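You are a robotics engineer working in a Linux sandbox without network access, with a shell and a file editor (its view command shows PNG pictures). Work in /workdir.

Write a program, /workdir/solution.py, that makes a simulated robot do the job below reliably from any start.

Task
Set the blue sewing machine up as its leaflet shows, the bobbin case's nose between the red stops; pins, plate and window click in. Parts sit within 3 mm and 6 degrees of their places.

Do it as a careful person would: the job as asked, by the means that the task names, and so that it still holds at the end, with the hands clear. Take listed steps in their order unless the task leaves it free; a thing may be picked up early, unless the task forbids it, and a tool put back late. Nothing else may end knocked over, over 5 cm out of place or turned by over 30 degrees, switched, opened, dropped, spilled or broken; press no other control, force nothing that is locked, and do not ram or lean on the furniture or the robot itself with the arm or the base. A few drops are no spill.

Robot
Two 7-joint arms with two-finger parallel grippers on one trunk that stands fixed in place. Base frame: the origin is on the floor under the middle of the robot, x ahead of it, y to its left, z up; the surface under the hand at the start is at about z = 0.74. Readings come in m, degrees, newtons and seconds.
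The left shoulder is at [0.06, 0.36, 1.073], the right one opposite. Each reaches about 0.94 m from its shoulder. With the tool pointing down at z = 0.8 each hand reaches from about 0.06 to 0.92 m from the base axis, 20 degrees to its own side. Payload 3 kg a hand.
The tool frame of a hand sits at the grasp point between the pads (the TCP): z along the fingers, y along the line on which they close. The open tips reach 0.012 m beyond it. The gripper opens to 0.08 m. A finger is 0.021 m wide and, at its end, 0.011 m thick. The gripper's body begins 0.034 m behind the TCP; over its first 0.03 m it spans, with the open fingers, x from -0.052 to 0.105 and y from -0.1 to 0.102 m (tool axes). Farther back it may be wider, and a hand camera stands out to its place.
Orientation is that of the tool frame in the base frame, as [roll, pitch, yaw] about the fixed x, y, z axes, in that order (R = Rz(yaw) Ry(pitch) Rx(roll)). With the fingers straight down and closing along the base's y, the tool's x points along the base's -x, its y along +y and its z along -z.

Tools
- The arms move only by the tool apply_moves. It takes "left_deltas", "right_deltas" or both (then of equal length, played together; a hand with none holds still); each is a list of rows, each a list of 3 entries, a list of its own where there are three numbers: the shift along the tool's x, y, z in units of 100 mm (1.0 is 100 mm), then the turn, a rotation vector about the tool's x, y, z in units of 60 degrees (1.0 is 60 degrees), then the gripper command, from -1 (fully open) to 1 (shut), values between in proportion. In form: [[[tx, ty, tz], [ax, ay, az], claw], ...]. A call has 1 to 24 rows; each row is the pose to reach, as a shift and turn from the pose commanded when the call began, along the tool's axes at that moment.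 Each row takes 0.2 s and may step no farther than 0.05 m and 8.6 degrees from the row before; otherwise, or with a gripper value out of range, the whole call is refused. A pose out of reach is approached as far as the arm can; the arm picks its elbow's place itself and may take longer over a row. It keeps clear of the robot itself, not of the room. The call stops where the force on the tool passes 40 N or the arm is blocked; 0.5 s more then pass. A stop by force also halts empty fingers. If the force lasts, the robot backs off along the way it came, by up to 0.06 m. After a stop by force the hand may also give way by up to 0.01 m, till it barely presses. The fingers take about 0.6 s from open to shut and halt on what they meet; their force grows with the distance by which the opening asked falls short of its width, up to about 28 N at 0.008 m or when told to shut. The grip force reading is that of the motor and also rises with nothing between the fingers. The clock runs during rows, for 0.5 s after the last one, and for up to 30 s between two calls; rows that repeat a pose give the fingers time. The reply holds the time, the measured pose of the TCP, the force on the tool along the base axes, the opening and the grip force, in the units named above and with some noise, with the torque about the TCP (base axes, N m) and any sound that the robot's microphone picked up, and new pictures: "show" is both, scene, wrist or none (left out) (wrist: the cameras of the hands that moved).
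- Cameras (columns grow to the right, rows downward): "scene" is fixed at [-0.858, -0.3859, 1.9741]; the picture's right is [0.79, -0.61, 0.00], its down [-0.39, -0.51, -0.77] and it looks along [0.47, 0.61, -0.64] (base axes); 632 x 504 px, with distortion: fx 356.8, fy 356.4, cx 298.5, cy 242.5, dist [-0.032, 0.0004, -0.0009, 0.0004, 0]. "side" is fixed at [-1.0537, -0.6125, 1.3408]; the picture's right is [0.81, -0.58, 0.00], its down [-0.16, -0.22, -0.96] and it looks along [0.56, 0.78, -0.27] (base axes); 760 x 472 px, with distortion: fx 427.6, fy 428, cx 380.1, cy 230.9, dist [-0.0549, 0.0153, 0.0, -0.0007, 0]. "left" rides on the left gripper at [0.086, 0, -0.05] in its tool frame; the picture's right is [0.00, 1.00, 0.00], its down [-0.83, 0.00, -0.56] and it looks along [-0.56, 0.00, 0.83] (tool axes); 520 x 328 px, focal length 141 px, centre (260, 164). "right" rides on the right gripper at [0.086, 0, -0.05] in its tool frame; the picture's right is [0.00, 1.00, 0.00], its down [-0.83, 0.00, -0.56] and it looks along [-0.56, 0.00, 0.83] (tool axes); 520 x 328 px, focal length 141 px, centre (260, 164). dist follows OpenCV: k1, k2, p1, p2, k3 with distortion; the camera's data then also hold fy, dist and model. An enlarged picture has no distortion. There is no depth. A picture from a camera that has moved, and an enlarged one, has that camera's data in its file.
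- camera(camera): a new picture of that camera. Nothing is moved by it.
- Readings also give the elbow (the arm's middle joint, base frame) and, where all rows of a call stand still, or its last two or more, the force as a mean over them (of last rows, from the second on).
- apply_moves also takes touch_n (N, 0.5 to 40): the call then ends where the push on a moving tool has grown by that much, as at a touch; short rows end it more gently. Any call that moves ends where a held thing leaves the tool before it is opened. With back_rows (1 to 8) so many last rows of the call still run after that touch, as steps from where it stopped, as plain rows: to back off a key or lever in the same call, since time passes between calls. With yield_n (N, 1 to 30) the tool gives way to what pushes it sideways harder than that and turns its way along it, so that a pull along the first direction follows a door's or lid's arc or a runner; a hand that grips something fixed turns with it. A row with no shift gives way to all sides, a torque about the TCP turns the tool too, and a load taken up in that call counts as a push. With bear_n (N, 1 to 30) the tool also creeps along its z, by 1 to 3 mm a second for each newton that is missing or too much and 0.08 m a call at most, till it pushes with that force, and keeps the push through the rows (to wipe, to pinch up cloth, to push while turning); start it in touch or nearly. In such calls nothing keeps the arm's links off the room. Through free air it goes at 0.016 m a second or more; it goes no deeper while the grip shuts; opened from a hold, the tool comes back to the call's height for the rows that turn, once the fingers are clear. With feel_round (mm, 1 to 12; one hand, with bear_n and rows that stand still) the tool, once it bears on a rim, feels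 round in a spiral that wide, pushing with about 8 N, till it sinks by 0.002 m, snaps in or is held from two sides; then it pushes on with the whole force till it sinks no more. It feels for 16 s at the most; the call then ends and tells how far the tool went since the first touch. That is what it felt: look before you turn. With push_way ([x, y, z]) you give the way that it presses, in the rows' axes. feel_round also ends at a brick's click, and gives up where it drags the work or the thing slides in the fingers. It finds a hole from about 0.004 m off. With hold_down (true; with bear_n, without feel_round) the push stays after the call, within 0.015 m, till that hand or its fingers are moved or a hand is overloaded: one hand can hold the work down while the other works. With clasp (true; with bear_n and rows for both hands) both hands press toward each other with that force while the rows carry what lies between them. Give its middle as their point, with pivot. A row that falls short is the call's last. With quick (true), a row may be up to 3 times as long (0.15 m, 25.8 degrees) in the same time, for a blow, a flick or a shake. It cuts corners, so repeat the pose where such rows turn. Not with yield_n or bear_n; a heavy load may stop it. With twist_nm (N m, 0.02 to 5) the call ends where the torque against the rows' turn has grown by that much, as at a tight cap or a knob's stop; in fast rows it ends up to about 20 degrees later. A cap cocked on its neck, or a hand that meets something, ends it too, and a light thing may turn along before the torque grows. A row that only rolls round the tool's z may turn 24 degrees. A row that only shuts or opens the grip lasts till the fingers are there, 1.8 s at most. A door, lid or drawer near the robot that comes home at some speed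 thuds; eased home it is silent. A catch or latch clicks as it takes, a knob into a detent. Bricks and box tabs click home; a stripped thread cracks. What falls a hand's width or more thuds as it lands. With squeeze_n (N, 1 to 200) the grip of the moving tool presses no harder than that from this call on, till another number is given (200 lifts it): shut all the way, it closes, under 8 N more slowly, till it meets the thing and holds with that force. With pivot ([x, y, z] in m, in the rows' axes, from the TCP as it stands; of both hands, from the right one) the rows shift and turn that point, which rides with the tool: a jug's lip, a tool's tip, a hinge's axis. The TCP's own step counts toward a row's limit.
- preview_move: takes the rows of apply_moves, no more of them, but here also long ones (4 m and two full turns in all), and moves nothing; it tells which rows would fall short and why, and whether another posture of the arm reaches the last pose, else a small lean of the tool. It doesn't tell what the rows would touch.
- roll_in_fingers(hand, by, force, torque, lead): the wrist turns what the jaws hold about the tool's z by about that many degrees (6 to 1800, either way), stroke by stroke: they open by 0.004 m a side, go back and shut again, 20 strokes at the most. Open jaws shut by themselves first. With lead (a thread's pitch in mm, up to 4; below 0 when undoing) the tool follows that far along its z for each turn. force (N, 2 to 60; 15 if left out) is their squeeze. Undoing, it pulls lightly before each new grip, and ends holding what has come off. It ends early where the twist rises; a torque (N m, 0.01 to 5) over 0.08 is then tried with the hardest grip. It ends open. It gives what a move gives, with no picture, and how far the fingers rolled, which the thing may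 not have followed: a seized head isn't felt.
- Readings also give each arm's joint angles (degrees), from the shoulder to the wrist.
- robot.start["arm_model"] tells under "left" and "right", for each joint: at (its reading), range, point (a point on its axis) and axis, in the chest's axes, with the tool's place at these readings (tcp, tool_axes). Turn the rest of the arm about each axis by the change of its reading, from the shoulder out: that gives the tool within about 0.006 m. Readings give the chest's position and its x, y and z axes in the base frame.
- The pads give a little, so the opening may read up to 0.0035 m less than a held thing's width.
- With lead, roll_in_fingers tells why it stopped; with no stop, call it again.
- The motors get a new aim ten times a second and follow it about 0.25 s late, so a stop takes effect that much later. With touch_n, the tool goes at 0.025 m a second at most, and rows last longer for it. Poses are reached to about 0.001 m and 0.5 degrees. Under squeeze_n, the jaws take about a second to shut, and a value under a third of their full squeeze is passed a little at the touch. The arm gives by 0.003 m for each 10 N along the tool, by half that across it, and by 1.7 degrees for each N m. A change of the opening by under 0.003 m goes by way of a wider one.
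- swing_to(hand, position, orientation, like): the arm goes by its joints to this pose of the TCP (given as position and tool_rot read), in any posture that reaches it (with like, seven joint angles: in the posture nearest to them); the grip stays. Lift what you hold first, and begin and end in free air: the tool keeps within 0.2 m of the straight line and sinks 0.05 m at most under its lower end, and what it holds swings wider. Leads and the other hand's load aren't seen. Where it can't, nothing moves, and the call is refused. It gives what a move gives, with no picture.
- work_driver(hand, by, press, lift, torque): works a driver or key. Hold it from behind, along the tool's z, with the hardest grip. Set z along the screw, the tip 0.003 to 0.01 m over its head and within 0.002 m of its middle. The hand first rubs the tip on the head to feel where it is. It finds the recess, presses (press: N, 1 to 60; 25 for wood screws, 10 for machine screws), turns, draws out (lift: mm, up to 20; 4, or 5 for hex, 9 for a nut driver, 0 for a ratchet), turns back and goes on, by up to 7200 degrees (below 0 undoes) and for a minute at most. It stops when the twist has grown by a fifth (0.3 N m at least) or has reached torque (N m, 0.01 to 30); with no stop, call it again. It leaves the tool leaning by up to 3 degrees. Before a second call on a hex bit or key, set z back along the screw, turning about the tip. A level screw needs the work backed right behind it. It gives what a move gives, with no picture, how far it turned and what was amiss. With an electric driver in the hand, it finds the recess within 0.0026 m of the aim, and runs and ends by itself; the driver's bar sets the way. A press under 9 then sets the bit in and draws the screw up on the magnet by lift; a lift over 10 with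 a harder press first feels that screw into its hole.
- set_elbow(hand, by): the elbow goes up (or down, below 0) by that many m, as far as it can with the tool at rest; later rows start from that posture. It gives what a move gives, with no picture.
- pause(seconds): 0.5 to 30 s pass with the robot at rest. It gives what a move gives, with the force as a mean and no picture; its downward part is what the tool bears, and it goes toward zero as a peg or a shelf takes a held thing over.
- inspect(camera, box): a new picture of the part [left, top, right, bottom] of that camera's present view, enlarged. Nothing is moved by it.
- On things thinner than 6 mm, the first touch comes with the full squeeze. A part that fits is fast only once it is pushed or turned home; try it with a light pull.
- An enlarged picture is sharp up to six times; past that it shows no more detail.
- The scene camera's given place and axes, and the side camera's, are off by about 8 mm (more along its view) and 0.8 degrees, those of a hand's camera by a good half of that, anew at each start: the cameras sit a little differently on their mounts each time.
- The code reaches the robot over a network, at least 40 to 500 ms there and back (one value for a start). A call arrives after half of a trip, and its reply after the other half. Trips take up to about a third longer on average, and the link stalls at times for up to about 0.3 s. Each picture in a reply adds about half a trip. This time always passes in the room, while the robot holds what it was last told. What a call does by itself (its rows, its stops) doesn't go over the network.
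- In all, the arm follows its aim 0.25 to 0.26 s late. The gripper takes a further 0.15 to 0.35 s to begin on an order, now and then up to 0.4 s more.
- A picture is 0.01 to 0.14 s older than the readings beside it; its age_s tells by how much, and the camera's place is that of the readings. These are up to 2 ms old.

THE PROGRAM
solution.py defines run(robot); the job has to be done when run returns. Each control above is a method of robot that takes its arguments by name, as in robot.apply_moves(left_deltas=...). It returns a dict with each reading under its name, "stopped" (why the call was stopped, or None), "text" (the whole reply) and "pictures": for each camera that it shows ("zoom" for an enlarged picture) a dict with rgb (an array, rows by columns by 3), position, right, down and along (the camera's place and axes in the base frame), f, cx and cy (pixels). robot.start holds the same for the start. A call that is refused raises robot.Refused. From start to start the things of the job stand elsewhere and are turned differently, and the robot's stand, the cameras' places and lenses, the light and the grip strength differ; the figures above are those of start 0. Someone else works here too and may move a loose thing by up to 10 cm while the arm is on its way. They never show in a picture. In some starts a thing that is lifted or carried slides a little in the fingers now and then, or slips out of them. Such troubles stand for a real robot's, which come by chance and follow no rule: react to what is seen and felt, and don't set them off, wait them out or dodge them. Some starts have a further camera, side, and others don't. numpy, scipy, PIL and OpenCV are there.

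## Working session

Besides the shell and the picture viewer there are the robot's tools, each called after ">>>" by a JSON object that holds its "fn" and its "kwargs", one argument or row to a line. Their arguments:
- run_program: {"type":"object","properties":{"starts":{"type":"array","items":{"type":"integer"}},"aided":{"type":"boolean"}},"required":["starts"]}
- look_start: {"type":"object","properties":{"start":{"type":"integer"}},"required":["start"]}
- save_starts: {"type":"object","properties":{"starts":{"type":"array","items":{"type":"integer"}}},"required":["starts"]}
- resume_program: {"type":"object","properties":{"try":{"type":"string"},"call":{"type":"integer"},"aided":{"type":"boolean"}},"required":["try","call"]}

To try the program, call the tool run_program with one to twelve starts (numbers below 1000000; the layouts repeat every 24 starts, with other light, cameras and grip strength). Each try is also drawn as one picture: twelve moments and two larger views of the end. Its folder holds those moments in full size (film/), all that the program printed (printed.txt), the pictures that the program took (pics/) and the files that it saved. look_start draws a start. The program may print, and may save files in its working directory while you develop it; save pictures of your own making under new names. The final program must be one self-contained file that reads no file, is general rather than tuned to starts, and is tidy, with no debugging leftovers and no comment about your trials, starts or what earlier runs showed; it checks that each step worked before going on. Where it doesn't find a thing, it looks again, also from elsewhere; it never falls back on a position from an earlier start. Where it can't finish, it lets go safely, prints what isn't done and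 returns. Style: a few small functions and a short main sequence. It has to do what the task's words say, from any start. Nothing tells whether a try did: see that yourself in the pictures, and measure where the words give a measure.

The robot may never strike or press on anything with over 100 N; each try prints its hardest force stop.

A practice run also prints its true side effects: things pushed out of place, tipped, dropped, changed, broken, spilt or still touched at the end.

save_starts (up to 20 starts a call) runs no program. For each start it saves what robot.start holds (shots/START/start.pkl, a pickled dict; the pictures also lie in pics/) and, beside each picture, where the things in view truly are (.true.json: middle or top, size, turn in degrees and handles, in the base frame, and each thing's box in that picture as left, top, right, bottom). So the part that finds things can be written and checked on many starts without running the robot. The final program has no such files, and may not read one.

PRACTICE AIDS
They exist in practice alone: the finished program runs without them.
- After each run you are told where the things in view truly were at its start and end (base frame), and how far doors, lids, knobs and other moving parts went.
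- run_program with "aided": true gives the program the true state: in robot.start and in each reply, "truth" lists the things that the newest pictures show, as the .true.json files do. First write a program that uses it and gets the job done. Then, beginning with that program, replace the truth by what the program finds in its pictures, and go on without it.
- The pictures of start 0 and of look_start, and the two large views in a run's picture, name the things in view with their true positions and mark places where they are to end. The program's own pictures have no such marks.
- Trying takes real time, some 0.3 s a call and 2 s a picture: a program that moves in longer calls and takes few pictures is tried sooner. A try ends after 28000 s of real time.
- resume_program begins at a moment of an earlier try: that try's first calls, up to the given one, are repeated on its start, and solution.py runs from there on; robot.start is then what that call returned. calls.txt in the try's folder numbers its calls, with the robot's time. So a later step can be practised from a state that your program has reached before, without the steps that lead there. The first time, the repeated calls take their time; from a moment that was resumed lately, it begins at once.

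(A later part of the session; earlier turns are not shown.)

```bash
cd /workdir; wc src/*.py; cat src/a_geo.py src/b_shapes.py
```

```text
  123   580  4040 src/a_geo.py
  193  1399 10747 src/b_shapes.py
  218  1533 11535 src/c_vision.py
  232  1574 13042 src/d_arm.py
  224  1673 12561 src/e_find.py
  399  2555 18831 src/f_handle.py
  103   782  5594 src/g_steps.py
   81   329  3057 src/h_main.py
 1573 10425 79407 total
"""Sets the blue sewing machine up as its leaflet shows.

Lengths are in mm and angles in degrees; poses are 4 x 4 matrices in the base frame.
The left hand fits the parts of the bed, the right hand those of the top. Everything is found by
matching the outlines of the things' shapes to pictures from the hand cameras.
"""
from dataclasses import dataclass, field, replace
from functools import cache, cached_property
from itertools import chain, groupby, islice, product

import cv2
import numpy as np
from numpy.linalg import inv, norm
from scipy.ndimage import map_coordinates
from scipy.optimize import differential_evolution, least_squares
from scipy.spatial.transform import Rotation


class Trouble(Exception):
    """A step did not work."""


# ---------------------------------------------------------------- poses and solids

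def turn(vector):
    return cv2.Rodrigues(np.radians(np.array(vector, float)))[0]


def frame(xyz=(0, 0, 0), yaw=0, pitch=0, roll=0):
    pose = np.eye(4)
    pose[:3, :3] = turn((0, 0, yaw)) @ turn((0, pitch, 0)) @ turn((roll, 0, 0))
    pose[:3, 3] = xyz
    return pose


def turn_vector(pose):
    return Rotation.from_matrix(pose[:3, :3]).as_rotvec(degrees=True)


def tool(xyz, yaw=0, tilt=0):
    """Pose of a hand whose fingers point down, tipped forward by tilt and then turned by yaw."""
    return frame(xyz, yaw, -tilt) @ np.diag([-1.0, 1.0, -1.0, 1.0])


def moved(pose, shift, spin=(0, 0, 0)):
    """The pose shifted along, and turned on the spot about, the base axes."""
    result = np.eye(4)
    result[:3, :3], result[:3, 3] = turn(spin) @ pose[:3, :3], pose[:3, 3] + shift
    return result


def raised(pose, height):
    return moved(pose, (0, 0, height))


def at(pose, points):
    return np.asarray(points, float) @ pose[:3, :3].T + pose[:3, 3]


def heading(pose):
    return np.degrees(np.arctan2(pose[1, 0], pose[0, 0]))


def azimuth(vector):
    return np.degrees(np.arctan2(vector[1], vector[0]))


def is_lying(pose):
    return abs(pose[2, 2]) < 0.5


def unit(vectors):
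    return vectors / (norm(vectors, axis=-1, keepdims=True) + 1e-9)


def box(x0, x1, y0, y1, z0, z1):
    """A solid is its middle, its half sizes and whether it is round."""
    return (x0 + x1) / 2, (y0 + y1) / 2, (z0 + z1) / 2, (x1 - x0) / 2, (y1 - y0) / 2, (z1 - z0) / 2, 0


def cylinder(r, z0, z1, x=0, y=0):
    return x, y, (z0 + z1) / 2, r, r, (z1 - z0) / 2, 1


def distance(solids, points):
    """Signed distance of each point from the nearest of the solids."""
    nearest = np.full(points.shape[:-1], np.inf)
    for *middle, a, b, c, is_round in solids:
        x, y, z = np.moveaxis(abs(points - middle), -1, 0)
        gaps = np.array([np.hypot(x, y) - a, z - c] if is_round else [x - a, y - b, z - c])
        nearest = np.minimum(nearest, norm(np.maximum(gaps, 0), axis=0) + np.minimum(gaps.max(0), 0))
    return nearest


def skin(solids, spacing=13):
    """Points spread over the surfaces of the solids."""
    points = [np.empty((0, 3))]
    for *middle, a, b, c, is_round in solids:
        grid = np.array(list(product(*(np.linspace(-1, 1, int(2 * h / spacing) + 2) for h in (a, b, c)))))
        grid = grid[abs(grid).max(1) == 1]
        if is_round:
            grid[:, :2] = unit(grid[:, :2]) * abs(grid[:, :2]).max(1, keepdims=True)
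        points.append(middle + grid * (a, b, c))
    return np.vstack(points)


def ring(r, z, x=0, y=0, count=40):
    """An edge is rows of a point and the edge's direction there."""
    angle = np.arange(count) * 2 * np.pi / count
    cos, sin, zero = np.cos(angle), np.sin(angle), np.zeros(count)
    return np.c_[x + r * cos, y + r * sin, z + zero, -sin, cos, zero]


def line(start, end, count=12):
    way = np.subtract(end, start)
    return np.c_[start + np.linspace(0.12, 0.88, count)[:, None] * way, np.tile(unit(way), (count, 1))]


def rim(x0, x1, y0, y1, z, count=12):
    corners = [(x0, y0, z), (x1, y0, z), (x1, y1, z), (x0, y1, z)]
    return np.vstack([line(corners[i - 1], corners[i], count) for i in range(4)])


# ---------------------------------------------------------------- the things' shapes

@dataclass(eq=False)
class Shape:
    """A thing in its own axes, with the origin under its middle."""
    solids: list
    edges: list = field(default_factory=list)     # edges that show from above
    colours: list = field(default_factory=list)   # (colour, points that have it)
    flanks: list = field(default_factory=list)    # round walls: (radius, height, radius, height)
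    period: int = 0                               # the turn after which it looks the same; 0 if round
    level: float = 0                              # how high above the table it is laid out
    pointer: object = None                        # rates a turn by a picture, where the outline tells it poorly
    lying: tuple = ()                             # fallen over: its axis' height at the foot, its slope, its colour

    @property
    def height(self):
        return max(solid[2] + solid[5] for solid in self.solids)

    @property
    def radius(self):
        return max(max(abs(x) + a, abs(y) + b) for x, y, _, a, b, _, _ in self.solids)

    @cached_property
    def points(self):
        return skin(self.solids)

    @property
    def postures(self):
        """The ways it can rest on a level surface, as poses."""
        fallen = self.lying and [frame((-self.height / 2, 0, self.lying[0]), pitch=90 + self.lying[1])]
        return [np.eye(4), *fallen]

    def middle(self, pose):
        return at(pose, (0, 0, self.height / 2))

    def sole(self, pose):
        """The point of the surface under it."""
        return np.r_[self.middle(pose)[:2], pose[2, 3] - (self.lying[0] if is_lying(pose) else 0)]

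    def turned(self, pose, yaw):
        """The pose turned about the vertical through the middle."""
        return frame(self.middle(pose), yaw) @ frame(-self.middle(pose)) @ pose

    def colours_at(self, pose):
        axis = line((0, 0, 0), (0, 0, self.height), 8)[:, :3]
        return [(self.lying[2], axis)] if self.lying and is_lying(pose) else self.colours

    @cached_property
    def slender_points(self):
        """Points on the parts that could pass between the points of another shape."""
        return skin([solid for solid in self.solids if max(solid[3:5]) < 8], 6)


def dots(r, z, x=0, y=0):
    return ring(r, z, x, y, 8)[:, :3]


def bobbin_shape(filling):
    return Shape([cylinder(10.2, 0, 11.7)],
                 [ring(10.15, 11.6), ring(10.15, 0.3), ring(8.6, 11.6, count=20), ring(4.8, 11.6, count=12),
                  ring(3, 11.5, count=12)],
                 [("grey", dots(9.5, 11.7)), (filling, ring(6.8, 11.2, count=17)[:, :3])], lying=(10.2, 0, filling))


def red_nose(view, pose):
    """How well the red mark on the bobbin case's nose lies along the pose's x axis."""
    r, g, _ = view.patch(pose, np.arange(18, 25), np.arange(-2.4, 2.5, 0.2), 11.5)
    return (r - g).mean()


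def rib_lines(view, pose):
    """How sharply the faint edges of the window's rib run along the pose's y axis."""
    return (np.diff(view.patch(pose, np.arange(-8, 8, 0.4), np.arange(-9, 10), 6).mean(2)) ** 2).sum()


TABLE, TRAY_LEVEL = 740, 13
TABLE_EDGE = -200     # from the machine's middle
HOOK = Shape([cylinder(21, 0, 11)], [ring(20.95, 10.7), ring(15.3, 10.4), ring(20.8, 0.2)],
             [("grey", dots(18, 11)), ("grey", dots(5, 3))], [(21, 3, 21, 10)])
CASE = Shape([cylinder(15, 0, 11.5), box(14, 26, -3, 3, 7, 11.5)],
             [ring(14.93, 11.5)[2:-1], ring(10.85, 11.5), ring(14.8, 0.3)],
             [("dark", dots(13, 11.5)), ("red", dots(1, 11.5, 21))], [(15, 3, 15, 11)], 360, pointer=red_nose)
WOUND_BOBBIN, BARE_BOBBIN = bobbin_shape("teal"), bobbin_shape("grey")
PLATE = Shape([box(-26.5, 26.5, -41, 41, 0, 5)],
              [ring(17.66, 4.9), ring(13.85, 2.4), rim(-26.5, 26.5, -41, 41, 4.8)],
              [("grey", dots(22, 5)), ("grey", dots(5, 5, 0, 32)), ("grey", dots(5, 5, 0, -32))],
              period=180, level=TRAY_LEVEL)
WINDOW = Shape([cylinder(17, 0, 2.5), box(-3, 3, -11, 11, 0, 10)],
               [ring(16.93, 2.4), ring(16.93, 0.2)], [("blue", dots(13, 2.5))],
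               period=180, level=TRAY_LEVEL, pointer=rib_lines)
ATTACHMENT = Shape([box(-21, 21, -78, 78, 0, 52)], [rim(-21.15, 21.15, -77.9, 77.9, 52, 20)],
                   [("blue", rim(-15, 15, -70, 70, 52, 4)[:, :3])], period=180)
PIN = Shape([cylinder(4.5, 0, 17.3), cylinder(2.85, 0, 94)],
            [ring(4.3, 17.4, count=24), ring(4.1, 0.7, count=24), ring(1.8, 94.4, count=16)],
            [("grey", dots(0.5, 93))], [(2.85, 15, 2.85, 98), (4.5, 0, 4.5, 17)], lying=(4.9, 1.3, "grey"))
FELT = Shape([cylinder(23, 0, 4)], [ring(22.98, 3.8), ring(22.98, 1), ring(3.72, 3.8, count=24)],
             [("red", dots(19, 4)), ("red", dots(8, 4))], level=TRAY_LEVEL)
SPOOL = Shape([cylinder(14.5, 53.4, 56.2), cylinder(13.4, 0, 56), cylinder(14.5, 0.6, 3)],
              [ring(14.53, 56.2), ring(3.44, 56.2, count=20), ring(14.53, 53.4), ring(14.53, 0.6)],
              [("light", dots(9, 56.2))], [(13.4, 5, 13.4, 50)], lying=(14.5, 0, "yellow"))
CONE = Shape([cylinder(12.5, 0, 95.6), cylinder(14.3, 0, 85), cylinder(17, 0, 44), cylinder(20, 0, 4)],
             [ring(12.5, 95.6), ring(8.34, 95.6), ring(20, 0)], [("yellow", dots(10.4, 95.6))],
             [(19.4, 8, 14.7, 80)], lying=(20.1, 4, "teal"))
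HOLDER = Shape([cylinder(16.6, 0, 3.5), cylinder(7.5, 0, 13)],
               [ring(16.65, 3.5), ring(7.52, 13, count=24), ring(3.84, 13, count=12)],
               [("dark", dots(14, 3.5)), ("dark", dots(5.5, 13))])
TRAY = Shape([box(-35, 35, -160, 160, 0, 8)])
PIN_BLOCK = Shape([box(-22, 22, -50, 50, 0, 22)],
                  [rim(-22, 22, -49.5, 49.5, 21.5), ring(5, 22, 0, 27.5, 12), ring(5, 22, 0, -27.5, 12)],
                  [("wood", rim(-17, 17, -45, 45, 22, 4)[:, :3])], period=180)

# The machine's x axis points to its back and its y axis to its needle end.
WELL, PEGS, WINDER = (-18, 105), (-72.5, 75.3), (39.2, -128)
LEFT_HOLE, RIGHT_HOLE = (52, 20), (52, -60)
BASE_TOP, WELL_FLOOR, LEDGE, BED_TOP, MACHINE_TOP = 18.3, 47.4, 67.3, 72, 240
MACHINE_SOLIDS = [
    box(-97, 97, -166, 166, 0, BASE_TOP), box(-97, 97, -166, -9, 0, BED_TOP),              # base
    box(-50, -45, -9, 160, 0, BED_TOP), box(9, 75, -9, 160, 0, BED_TOP),                   # bed around the well
    box(-50, 9, -9, 63.4, 0, BED_TOP), box(-50, 9, 146.6, 160, 0, BED_TOP),
    box(-50, 9, 60, 67, 0, LEDGE), box(-50, 9, 143, 150, 0, LEDGE),
    box(15, 85, -162, -45, 0, 230), box(15, 85, 78, 163, 125, 230),                        # pillar, head
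    box(14, 86, -165, 167, 190, MACHINE_TOP), box(16, 50, 94, 114, 70, 125),               # arm, needle
    box(-12, 15, -140, -84, 107, 163), box(10, 90, -190, -160, 145, 225),                  # dial, handwheel
    box(4, 15, 102, 108, 195, 215), cylinder(6, 230, 254, 45, 105),                        # thread guides
    cylinder(3, 230, 258, *WINDER), cylinder(5, 230, 253, 38, -147)]                       # winder, its stop
MACHINE = Shape(MACHINE_SOLIDS,
                [rim(14, 86, -165, 167, MACHINE_TOP - 1, 16), rim(-45, 9, 63.4, 146.6, BED_TOP, 6),
                 line((-50, -9, BED_TOP), (-50, 160, BED_TOP)), line((-50, -9, BED_TOP), (15, -9, BED_TOP), 6),
                 line((-97, -166, BED_TOP), (-97, -9, BED_TOP)), line((-97, -9, BASE_TOP), (-97, 166, BASE_TOP))],
                [("blue", rim(-85, -30, -150, -25, BED_TOP, 4)[:, :3]), ("dark", dots(12, BED_TOP, *WELL)),
                 ("blue", line((-85, 0, BASE_TOP), (-85, 160, BASE_TOP))[:, :3]),
                 ("light", rim(-40, 0, 5, 50, BED_TOP, 3)[:, :3])], period=360)
MACHINE_HOLES = Shape(MACHINE_SOLIDS, [ring(4.79, MACHINE_TOP, *LEFT_HOLE), ring(4.79, MACHINE_TOP, *RIGHT_HOLE)],
                      period=360)
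UNKNOWN = Shape([box(-200, 280, 170, 650, 0, 102)])     # where parts may stand before they have been seen
LEAFLET = Shape([box(280, 380, 210, 590, 0, 270)])

BODY = [box(-32, 32, -102, 102, -125, -34), cylinder(44, -170, -112),
        box(-44, -33, -45, 45, -60, -43), box(-50, -33, -75, 80, -93, -55), box(-55, -50, -20, 65, -90, -54),
        box(72, 108, -22, 22, -86, -50), box(25, 80, -8, 8, -98, -72)]


def fingers(opening):
    """Points on the two tapering fingers."""
    return np.array([(x, side * (opening / 2 + share * min(26, 18.3 - 0.32 * z)), z) for x, side, share, z
                     in product((-10.5, 0, 10.5), (-1, 1), (0, 0.5, 1), (12, 7, 2, -4, -14, -24, -34))])


@dataclass
class Hold:
    """How a thing is held. A way to do so is a yaw, a tilt and an offset of the hand."""
    width: float
    height: float                 # of the fingers' lowest corner above the thing's bottom
    tilts: tuple                  # the best first; below 0 the camera is on the upper side
    yaws: tuple = tuple(range(0, 360, 15))
    offsets: tuple = ((0, 0, 0),)     # of the tips: beyond and beside the thing's middle, and above that height
    gap: float = 5                # between each open finger and the thing
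    edge: float = 6               # how far toward the tips' lower edge a tilted hand holds it
    roll: float = 0               # how far the line on which the fingers close is from level

    def grip(self, yaw, tilt, offset=(0, 0, 0)):
        """The thing's pose in the tool's axes."""
        edge = self.edge * np.clip(tilt / 24, -1, 1)
        height = self.height + (10.5 - abs(edge)) * abs(np.sin(np.radians(tilt)))
        place = (offset[0] if tilt >= 0 else -offset[0], offset[1], offset[2] + height)
        return inv(frame(yaw=yaw) @ frame(place, roll=self.roll) @ tool(0, 0, tilt) @ frame((-edge, 0, -12)))

    def slanted(self, top, yaws, tilt, roll):
        """A hold near the thing's top: one finger tip is on its wall, the other pad on its upper edge."""
        sin, cos = abs(np.sin(np.radians(roll))), np.cos(np.radians(roll))
        depth = (min(top - self.height, 14) + self.width * sin) / cos
        width = self.width * cos + depth * sin
        shift = 4 * (tilt / 90) ** 2, np.sign(roll) * (width * cos - self.width) / 2, 0
        return replace(self, width=width, height=top - depth + width * sin / 2, tilts=(tilt,), yaws=yaws, roll=roll,
                       offsets=(tuple(np.add(self.offsets[0], shift)),))


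@dataclass(eq=False)
class Thing:
    name: str
    shape: Shape
    pose: np.ndarray = None       # None while its place is not known
    seat: np.ndarray = None       # the pose in which it is to end
    misses: int = 0               # how often the fingers failed to get it

    @property
    def middle(self):
        return self.shape.middle(self.pose)

    def distance(self, points):
        return distance(self.shape.solids, at(inv(self.pose), points))
```

```bash
cd /workdir; cat src/c_vision.py src/d_arm.py
```

```text
# ---------------------------------------------------------------- vision

CAMERA = frame((86, 0, -50), 90, 0, -34.25)     # in the tool's axes


class View:
    """A picture from a hand at that pose. mount is the camera's shift and turn from its stated place."""

    def __init__(self, picture, hand, mount):
        self.hand = hand
        self.focal, self.middle = picture["f"], np.array([picture["cx"], picture["cy"]]) - 0.5
        self.rgb = cv2.GaussianBlur(picture["rgb"].astype(np.float32), (0, 0), 0.8)
        self.size = np.array(self.rgb.shape[1::-1])
        self.remount(mount)

    def remount(self, mount):
        self.pose = self.hand @ CAMERA @ moved(np.eye(4), mount[:3], mount[3:])
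        self.eye = self.pose[:3, 3]

    def project(self, points):
        seen = (points - self.eye) @ self.pose[:3, :3]
        return self.middle + self.focal * seen[..., :2] / np.maximum(seen[..., 2:], 1)

    def scale(self, point):
        """Pixels per mm at a point."""
        return self.focal / max((point - self.eye) @ self.pose[:3, 2], 20)

    def inside(self, pixels):
        return ((pixels > 2) & (pixels < self.size - 3)).all(-1)

    def read(self, image, points, shifts):
        """The image's value at each of the points after each of the shifts; zero outside the picture."""
        start, shifts = np.float32((points - self.eye) @ self.pose[:3, :3]), np.float32(shifts @ self.pose[:3, :3])
        zoom = self.focal / np.maximum(start[:, 2] + shifts[:, 2:], 1)
        column, row = (np.clip((start[:, k] + shifts[:, k, None]) * zoom + float(self.middle[k] + 1.5),
                               0, int(self.size[k] + 1)).astype(np.int32) for k in (0, 1))
        return np.pad(image, 1)[row, column]

    def patch(self, pose, xs, ys, z):
        """The logarithms of red, green and blue on a level grid in the pose's axes."""
        pixels = self.project(at(pose, [[(x, y, z) for y in ys] for x in xs]))
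        return self.shades(pixels)

    def shades(self, pixels):
        rows_columns = [pixels[..., 1], pixels[..., 0]]
        return np.log([12 + map_coordinates(self.rgb[..., k], rows_columns, order=1, mode="nearest") for k in range(3)])

    def normals(self, points, directions):
        along = unit(self.project(points + 0.1 * directions) - self.project(points))
        return along[..., ::-1] * (1, -1)

    @cached_property
    def colours(self):
        """Masks of the pixels of each colour, taking the greyest part of the picture for white balance."""
        logs = np.log(self.rgb + 6)
        sample = logs[::4, ::4].reshape(-1, 3)
        grey = sample[(np.ptp(sample, axis=1) < 0.25) & (sample[:, 1] > 3.7)]
        r, g, b = np.moveaxis(logs - (np.median(grey, 0) if len(grey) > 50 else 4.7), -1, 0)
        plain = (abs(r - g) < 0.2) & (abs(b - g) < 0.2)
        return {"red": r - g > 0.6, "teal": g - r > 0.2, "yellow": g - b > 0.6, "blue": b - r > 0.17,
                "wood": (r - g > 0.15) & (r - g < 0.6) & (g - b > 0.2), "dark": (g < -0.35) & (r - g < 0.4),
                "grey": plain & (g > -0.75), "light": plain & (g > -0.25)}

    def grain(self, blur):
        """Direction of the edges as a complex image of doubled angles, near 1 in size on any clear edge."""
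        logs = cv2.GaussianBlur(np.log(self.rgb + 12), (0, 0), 0.6 * blur)
        slope = ((cv2.Sobel(logs, -1, 1, 0) + 1j * cv2.Sobel(logs, -1, 0, 1)) ** 2).sum(2)
        return slope / (abs(slope) + 12 * np.median(abs(slope)) + 1e-6)

    def edges_near(self, points, directions, reach):
        """The strongest edge within reach of each point: its pixel, its normal and whether there is one."""
        pixels, normals = self.project(points), self.normals(points, directions)
        span = max(2.0, reach * self.scale(points.mean(0)))
        steps = np.arange(-span - 1, span + 1.01, 0.5)
        across = pixels[:, None] + steps[:, None] * normals[:, None]
        strip = across + np.multiply.outer((-1.5, 0, 1.5), normals[:, None, ::-1] * (1, -1))
        shades = self.shades(strip).mean(1)
        slope = norm(shades[..., 2:] - shades[..., :-2], axis=0)
        peak = np.clip(slope.argmax(1), 1, slope.shape[1] - 2)
        before, top, after = (slope[np.arange(len(points)), peak + k] for k in (-1, 0, 1))
        offset = steps[peak + 1] + 0.25 * np.clip((before - after) / (before - 2 * top + after - 1e-9), -2, 2)
        found = (top > 0.03) & (top >= before) & (top >= after) & self.inside(pixels)
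        return pixels + offset[:, None] * normals, normals, found


def unhidden(points, eye, things):
    """Which of the points no thing hides from the eye."""
    rays = points[:, None] + np.geomspace(1.5, 200, 30)[:, None] * unit(eye - points)[:, None]
    rays = np.where((norm(rays - points[:, None], axis=2) < norm(eye - points, axis=1)[:, None])[..., None], rays, eye)
    return np.all([thing.distance(rays).min(1) > -0.4 for thing in things], axis=0)


def outline(view, shape, pose, others=()):
    """The edges of a shape at that pose that the view shows, in the shape's own axes."""
    x, y, z = at(inv(pose), view.eye)
    edges = list(shape.edges)
    for (r0, z0, r1, z1), side in product(shape.flanks, (-1, 1)):
        angle = np.arctan2(y, x) + side * np.arccos(min(1, r0 / np.hypot(x, y)))
        out = np.array([np.cos(angle), np.sin(angle)])
        length = (z1 - z0) * max(0, np.hypot(x, y) - r0) / norm((x, y, z - (z0 + z1) / 2))
        edges.append(line((*r0 * out, z0), (*r1 * out, z1), int(min(length / 1.2, 30))))
    edges = np.vstack(edges)
    return edges[unhidden(at(pose, edges[:, :3]), view.eye, [Thing("", shape, pose), *others])]


def search(view, shape, centre, spans, yaws=(0,), step=1.5, count=3, others=(), axes=np.eye(4)):
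    """The best few poses for the shape on a grid of shifts (spans, along the axes) and turns from centre."""
    grid = np.stack(np.meshgrid(*(np.arange(-(s // step), s // step + 1) * step for s in spans)), -1)
    grid = grid.reshape(-1, 3) @ axes[:3, :3].T
    grain = view.grain(max(1.0, 0.6 * step * view.scale(centre[:3, 3])))
    masks = [(view.colours[name], points) for name, points in shape.colours_at(centre)]
    found = np.empty((0, 5))
    for yaw in yaws:
        pose, shifts, tint = shape.turned(centre, yaw), grid, np.ones(len(grid))
        for mask, points in masks:
            tint = tint * np.minimum(1, 3 * view.read(mask, at(pose, points), shifts).mean(1))
            shifts, tint = shifts[tint > 0.5], tint[tint > 0.5]
        if len(shifts):
            pose, shifts = moved(pose, np.median(shifts, 0)), shifts - np.median(shifts, 0)
            edges = outline(view, shape, pose, others)
            for some, keep in ((edges[::5], 3000), (edges, 300)) if len(edges) else ():
                points = at(pose, some[:, :3])
                normals = view.normals(points, some[:, 3:] @ pose[:3, :3].T) @ (1, -1j)
                score = (view.read(grain, points, shifts) @ normals ** 2).real * tint / len(some)
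                best = np.argsort(-score)[:keep]
                shifts, tint, score = shifts[best], tint[best], score[best]
            if len(edges):
                found = np.r_[found, np.c_[score, shape.middle(pose) + shifts, np.full(len(score), yaw)]]
    poses = []
    while len(found) and len(poses) < count:
        _, *place, yaw = found[found[:, 0].argmax()]
        poses.append(moved(shape.turned(centre, yaw), place - shape.middle(centre)))
        found = found[norm(found[:, 1:4] - place, axis=1) > 4 * step]
    return poses


def match(view, shape, pose, reach, others=()):
    """Ties the shape's outline to the picture's edges. Gives the misfit in mm as a function of the pose."""
    edges = outline(view, shape, pose, others)
    edges = edges[view.inside(view.project(at(pose, edges[:, :3])))]
    if len(edges) < 10:
        return lambda trial: np.full(10, 9.0)
    points = at(pose, edges[:, :3])
    pixels, normals, found = view.edges_near(points, edges[:, 3:] @ pose[:3, :3].T, reach)
    scale = view.scale(points.mean(0))
    return lambda trial: np.where(found, ((view.project(at(trial, edges[:, :3])) - pixels) * normals).sum(1) / scale, 9)


def refine(views, shape, pose, slack, others=(), reaches=(1.5, 0.8, 0.6), axes=None):
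    """Fits the pose to the views. slack: how far it may be off along and about the axes (0: held)."""
    axes = frame(shape.middle(pose)) if axes is None else axes
    within = inv(axes) @ pose

    def varied(change):
        change = change * slack
        return axes @ moved(np.eye(4), change[:3], change[3:]) @ within

    change = np.zeros(6)
    for reach in reaches:
        misfits = [match(view, shape, varied(change), reach, others) for view in views]
        change = least_squares(lambda c: np.concatenate([m(varied(c)) for m in misfits] + [0.3 * c]), change,
                               loss="cauchy", f_scale=0.2, max_nfev=25).x
    return varied(change)


def pointed(view, shape, pose, span):
    """The pose turned by up to span, to where the shape's pointer shows."""
    for span, step in ((span, 3), (3, 0.5)):
        turns = [pose @ frame(yaw=yaw) for yaw in np.arange(-span, span, step)]
        pose = max(turns, key=lambda turned: shape.pointer(view, turned))
    return pose


def align(view, shape, pose, others=(), reaches=(1.5, 0.8, 0.6)):
    """Fits the place and turn of a thing that rests on something level."""
    has_turn = is_lying(pose) or shape.period > 0 and not shape.pointer
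    pose = refine([view], shape, pose, (3, 3, 0, 0, 0, 5 * has_turn), others, reaches)
    return pointed(view, shape, pose, shape.period / 2) if shape.pointer else pose


def agreement(view, shape, pose, others=()):
    """How well the picture's edges run along the shape's outline, from 0 to 1."""
    edges = outline(view, shape, pose, others)
    points = at(pose, edges[:, :3])
    normals = view.normals(points, edges[:, 3:] @ pose[:3, :3].T) @ (1, -1j)
    grain = view.grain(max(1.0, 0.4 * view.scale(pose[:3, 3])))
    return (view.read(grain, points, np.zeros((1, 3)))[0] @ normals ** 2).real / max(len(edges), 15)


def rating(view, shape, pose, others):
    """The agreement, less a part of what a long straight edge would give a lying thing just as well."""
    along = pose[:3, 2] * shape.height if shape.height > 20 else np.cross(pose[:3, 2], (0, 0, 2 * shape.radius))
    beyond = [agreement(view, shape, moved(pose, way), others) for way in (along, -along) if is_lying(pose)]
    return agreement(view, shape, pose, others) - 0.6 * max([0, *beyond])


def fit_mount(views, shape, pose, span):
    """The camera mount and the shape's pose (known within span) that best explain all views, and how many do."""
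    matches = []
    for view in views:
        for guess in search(view, shape, pose, (span, span, 0), (-2, -1, 0, 1, 2) if shape.period else (0,), count=1):
            guess = refine([view], shape, guess, (9, 9, 9, 0, 0, 3))
            if agreement(view, shape, guess) > 0.65:
                matches.append((view, match(view, shape, guess, 0.6)))

    def misfit(x):
        for view in views:
            view.remount(x[:6])
        return np.concatenate([m(moved(pose, (*x[6:8], 0), (0, 0, x[8]))) for _, m in matches]
                              + [x[:6] / (8, 8, 8, 1, 1, 1)])

    x = np.zeros(9)
    for scale in (2, 0.2):
        x = least_squares(misfit, x, loss="cauchy", f_scale=scale).x
    print("  mount", len(matches), "of", len(views), np.median(abs(misfit(x))))
    return x[:6], moved(pose, (*x[6:8], 0), (0, 0, x[8])), len(matches)


# ---------------------------------------------------------------- an arm

BODY_POINTS = skin(BODY)
REACH = 719     # from the shoulder to the wrist


class Arm:
    def __init__(self, robot, side, things):
        self.robot, self.side, self.things = robot, side, things
        self.sign = 1 if side == "left" else -1
        self.shoulder = 1000 * np.add(robot.start["arm_model"][side]["point"][0], robot.start["chest position"])
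        self.focal, self.mount = robot.start["pictures"][side]["f"], np.zeros(6)
        self.held, self.grip = None, None           # the thing in the fingers and its pose in the tool's axes
        self.other, self.clicks = None, 0
        self.note(robot.start)
        self.opening = 80

    def note(self, reply):
        roll, pitch, yaw = reply[self.side + "_tool_rot"]
        self.pose = frame(1000 * np.array(reply[self.side + "_position"]), yaw, pitch, roll)
        self.width, self.joints = 1000 * reply[self.side + "_gripper_width"], reply[self.side + "_joint angles"]
        self.torque = np.array(reply[self.side + "_wrist_torque"])
        if self.held:
            self.held.pose = self.pose @ self.grip

    def rows(self, poses):
        rows, spin, claw = [], np.zeros(3), float(np.clip(1 - self.opening / 40, -1, 1))
        for step in inv(self.pose) @ np.array(poses):
            short = turn_vector(step)
            spin = min(short, short - 360 * unit(short), key=lambda way: norm(way - spin))
            rows.append([(step[:3, 3] / 100).tolist(), (spin / 60).tolist(), claw])
        return {self.side + "_deltas": rows}

    def play(self, poses, **options):
        """Runs through the poses. Gives why it stopped, or None."""
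        for first in range(0, len(poses), 24):
            reply = self.robot.apply_moves(**self.rows(poses[first:first + 24]), show="none", **options)
            self.note(reply)
            self.clicks += reply["text"].count("snap") - reply["text"].count("pop")
            if self.held and "left the tool" in reply["text"]:
                name, self.held = self.held.name, None
                raise Trouble(f"the {name} slipped out of the fingers")
            if reply["stopped"] or "out of reach" in reply["text"] and norm((self.pose - poses[first:first + 24][-1])[:3, 3]) > 3:
                return reply["stopped"] or "out of reach"

    def split(self, pose):
        """An orientation as the lean of the fingers and a yaw within the range of the last joint."""
        axis = np.cross((0, 0, -1), pose[:3, 2])
        lean = unit(axis) * np.degrees(np.arccos(np.clip(-pose[2, 2], -1, 1)))
        least = azimuth(pose[:3, 3] - self.shoulder) - 180 - 45 * self.sign
        return np.r_[lean, (heading(moved(pose, 0, -lean) @ tool(0)) - least) % 360 + least]

    def between(self, waypoints, step=35, angle=7.5):
        """Poses along straight lines through the waypoints, without the first."""
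        poses = []
        for start, end in zip(waypoints, waypoints[1:]):
            a, b = np.r_[start[:3, 3], self.split(start)], np.r_[end[:3, 3], self.split(end)]
            count = int(np.ceil(max(norm((b - a)[:3]) / step, 1.1 * norm((b - a)[3:]) / angle) - 1e-6))
            poses += [moved(tool(x[:3], x[6]), 0, x[3:6]) for x in np.linspace(a, b, count + 1)[1:]]
        return poses or waypoints[-1:]

    def go(self, *waypoints, step=35, **options):
        poses = self.between([self.pose, *waypoints], step)
        stopped = self.play(poses + poses[-1:], **options)
        if stopped:
            raise Trouble(f"the {self.side} hand was stopped: {stopped}")

    def settle(self, goal, within=0.35, tries=4):
        """Comes to the goal closely: a dying wiggle frees the joints from their friction."""
        for _ in range(tries):
            if norm((self.pose - goal)[:3, 3]) < within:
                return
            sizes = np.linspace(1, 0, 9) * (-1) ** np.arange(9)
            self.play([moved(goal, s * np.array([1.3, 1.3, 0.6]), s * np.full(3, 0.4)) for s in sizes], touch_n=10)

    def touch(self, goal, force, step=1.0):
        """Moves slowly toward the goal. Tells whether it met that force on the way."""
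        return self.play(self.between([self.pose, goal], step), touch_n=force) is not None

    def feel_round(self, width, force):
        """Bears down and feels round in a spiral until the held thing sinks."""
        self.play([self.pose] * 3, bear_n=force, feel_round=width, push_way=(-self.pose[2, :3]).tolist())

    def set_opening(self, opening):
        self.opening = opening
        return self.play([self.pose] * 2)

    def wrist(self, pose):
        hub = at(pose, (0, 0, -207))
        back = self.shoulder - hub
        return hub, hub + 88 * unit(back - pose[:3, 2] * (back @ pose[:3, 2]))

    def spare_reach(self, pose):
        """How far the arm is from being stretched, or from the end of its wrist's joints."""
        wrist = self.wrist(pose)[1] - self.shoulder
        length, level = norm(wrist), norm(wrist[:2])
        if length > REACH:
            return REACH - length
        slope = np.degrees(np.arctan2(-wrist[2], level) + np.arccos((length ** 2 + 47600) / (786 * length))) + 12
        forward = np.degrees(np.arctan2(pose[:2, 2] @ wrist[:2] / level, -pose[2, 2]))
        spin = self.sign * (self.split(pose)[3] - np.degrees(np.arctan2(wrist[1], wrist[0])))
        return min(REACH - length, 3 * (122.5 - slope - forward), 2 * (112 - spin), 2 * (spin + 202))

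    def clearance(self, pose, opening=None, ignore=(), load=None):
        """The least distance of hand, forearm and load (a thing and its grip) from everything else."""
        held, grip = load or (self.held, self.grip)
        tips = fingers(self.width if opening is None else opening)
        points = at(pose, np.vstack([BODY_POINTS, tips] + ([at(grip, held.shape.points)] if held else [])))
        hub, wrist = self.wrist(pose)
        joints = [hub, wrist] + [wrist + d * unit(self.shoulder - wrist + (0, 0, 120)) for d in (40, 80, 120, 160)]
        least = points[:len(BODY_POINTS), 2].min() - TABLE
        points, radii = np.vstack([points, joints]), np.r_[np.zeros(len(points)), np.full(len(joints), 54)]
        for thing in self.things:
            if thing.pose is not None and thing is not held and thing not in ignore:
                if thing.distance(pose[:3, 3]) < 330:
                    least = min(least, (thing.distance(points) - radii).min(),
                                distance(BODY, at(inv(pose) @ thing.pose, thing.shape.slender_points)).min(initial=99))
        return least

    def way_out(self, pose):
        """Short steps that lead from a tight place into the open."""
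        def margin(step):
            return min(self.clearance(step), self.spare_reach(step)) + step[2, 3] / 50

        path = [pose]
        while len(path) < 16 and margin(path[-1]) < 50 + pose[2, 3] / 50:
            length = np.clip(2 * self.clearance(path[-1]), 15, 35)
            shifts = length * unit(np.array(list(product((-1, -0.3, 0, 0.3, 1), (-1, 0, 1), (0, 1)))))
            step = max((moved(path[-1], shift) for shift in shifts if shift.any()), key=margin)
            path.append(max((moved(step, 0, spin) for spin in [(0, 0, 0), *np.eye(3) * 3, *np.eye(3) * -3]), key=margin))
        return path[1:]

    def routes(self, goal, is_tight):
        """Ways to the goal: straight, or across at some height, nearer to the robot at either end if need be."""
        def exits(pose, way_out, height):
            level = raised(pose, TABLE + height - pose[2, 3])
            yield from ([], [level])
            for back in np.outer((70, 110, 160), unit((self.shoulder - pose[:3, 3]) * (1, 1, 0))):
                yield from ([moved(pose, back), moved(level, back)], [moved(level, back)])
            if way_out:
                yield from (way_out + rest for rest in exits(way_out[-1], [], height))

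        ends = [(pose, self.way_out(pose) if is_tight else []) for pose in (self.pose, goal)]
        return sorted(([*start, *end[::-1], goal] for height in (70, 100, 130, 170, 220, 300, 380, 440)
                       for start, end in product(*(exits(*end, height) for end in ends))), key=self.cost)

    def cost(self, route):
        """A route's length. With a load, it counts the more the higher it runs and the nearer to the table's edge."""
        corners = np.array([pose[:3, 3] for pose in (self.pose, *route)])
        x, _, z = np.linspace(corners[:-1], corners[1:], 7).T
        danger = 0
        if self.held:
            danger = (z - TABLE) / 60 * (1 + (85 / np.maximum(x - self.things[0].pose[0, 3] - TABLE_EDGE, 10)) ** 2)
        return (norm(np.diff(corners, axis=0), axis=1)[:, None] * (1 + danger * np.ones(7))).mean(1).sum() + len(route)

    def clear_routes(self, goal):
        """The routes that keep their distance from everything, the generous ones first."""
        ends, gaps, verdicts = [(pose[:3, 3], self.clearance(pose)) for pose in (self.pose, goal)], {}, {}

        def has_room(pose, most, widening):
            if (key := pose.round(3).tobytes()) not in gaps:
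                gaps[key] = self.clearance(pose) if self.spare_reach(pose) > 0 else -99
            return gaps[key] > min([most] + [gap - 2 + widening * norm(pose[:3, 3] - end) for end, gap in ends])

        def is_clear(start, end, margins):
            if (key := (start.tobytes(), end.tobytes(), margins)) not in verdicts:
                poses = self.between([start, end], 20, 12)
                verdicts[key] = all(has_room(pose, *margins) for pose in poses[::-4] + poses)
            return verdicts[key]

        routes = cache(lambda is_tight: self.routes(goal, is_tight))
        tries = ((20, 0.1), False), ((8, 0), False), ((8, 0), True), ((2.5, 0), False), ((2.5, 0), True)
        for margins, is_tight in tries if ends[1][1] > 0 and self.spare_reach(goal) > 0 else ():
            for route in routes(is_tight):
                if all(is_clear(start, end, margins) for start, end in zip([self.pose] + route, route)):
                    yield route

    def follow(self, route):
        """Goes along the route, the slower the nearer it comes to anything, and by feel where it is very near."""
        poses = [self.pose] + self.between([self.pose, *route])
        gaps = [self.clearance(pose) for pose in poses]
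        legs = [(min(gaps[i:i + 2]), poses[i:i + 2]) for i in range(len(poses) - 1)]
        for is_tight, some in groupby(legs, key=lambda leg: leg[0] < 6):
            steps = [pose for gap, leg in some for pose in self.between(leg, max(12, 1.5 * gap))]
            self.go(*steps, **({"touch_n": 15} if is_tight else {}))

    def travel(self, goal, then=(), untwist=True):
        """Goes to the goal by a clear way, if there is one and the arm can go on to the later poses."""
        route = None
        for route in islice(self.clear_routes(goal), 0, 17, 8):
            rows = self.between([self.pose, *route, *then], 400, 45)
            if "short" not in self.robot.preview_move(**self.rows(rows[:24]))["text"]:
                self.follow(route)
                return True
        if route and untwist and self.is_twisted():
            self.park()
            return self.travel(goal, then, False)
        return False

    def reach(self, goal, then=(), untwist=True):
        if not self.travel(goal, then, untwist):
            raise Trouble(f"the {self.side} hand has no clear way to {goal[:3, 3].round()}")

    def is_twisted(self):
        return max(abs(self.joints[2]), abs(self.joints[4])) > 30

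    def park(self):
        """Goes to the resting place, where the upper arm stands upright and can be turned back."""
        rest = tool((570, 430 * self.sign, TABLE + 400))
        if norm(self.pose - rest) > 10:
            self.travel(rest, untwist=False) or self.reach(moved(self.pose, (rest - self.pose)[:3, 3]), untwist=False)
        if self.is_twisted() or norm(self.pose - rest) > 10:
            self.note(self.robot.swing_to(hand=self.side, position=(rest[:3, 3] / 1000).tolist(),
                                          orientation=[180, 0, 180], like=[0, 0, 0, 115, 0, 65, 0]))

    def look(self, point, radius):
        """An enlarged picture of what lies within radius of the point."""
        x, y, depth = at(inv(self.pose @ CAMERA), point) - self.mount[:3]
        scale = self.focal / max(depth, 20)
        middle, half = (260, 164) + scale * np.array([x, y]), max(scale * radius, 20)
        half = np.minimum(np.array([520 / 328, 1]) * half, (260, 164))
        middle = np.clip(middle, half, (520, 328) - half)
        window = [int(round(v)) for v in (*middle - half, *middle + half)]
        return View(self.robot.inspect(camera=self.side, box=window)["pictures"]["zoom"], self.pose, self.mount)


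def viewpoint(point, away, yaw, tilt, lean):
    """The hand's pose from which its camera sees the point that far away and lean degrees off its axis."""
    pose = tool((0, 0, 0), yaw, tilt)
    return moved(pose, point - at(pose @ CAMERA @ frame(roll=-lean), (0, 0, away)))
```

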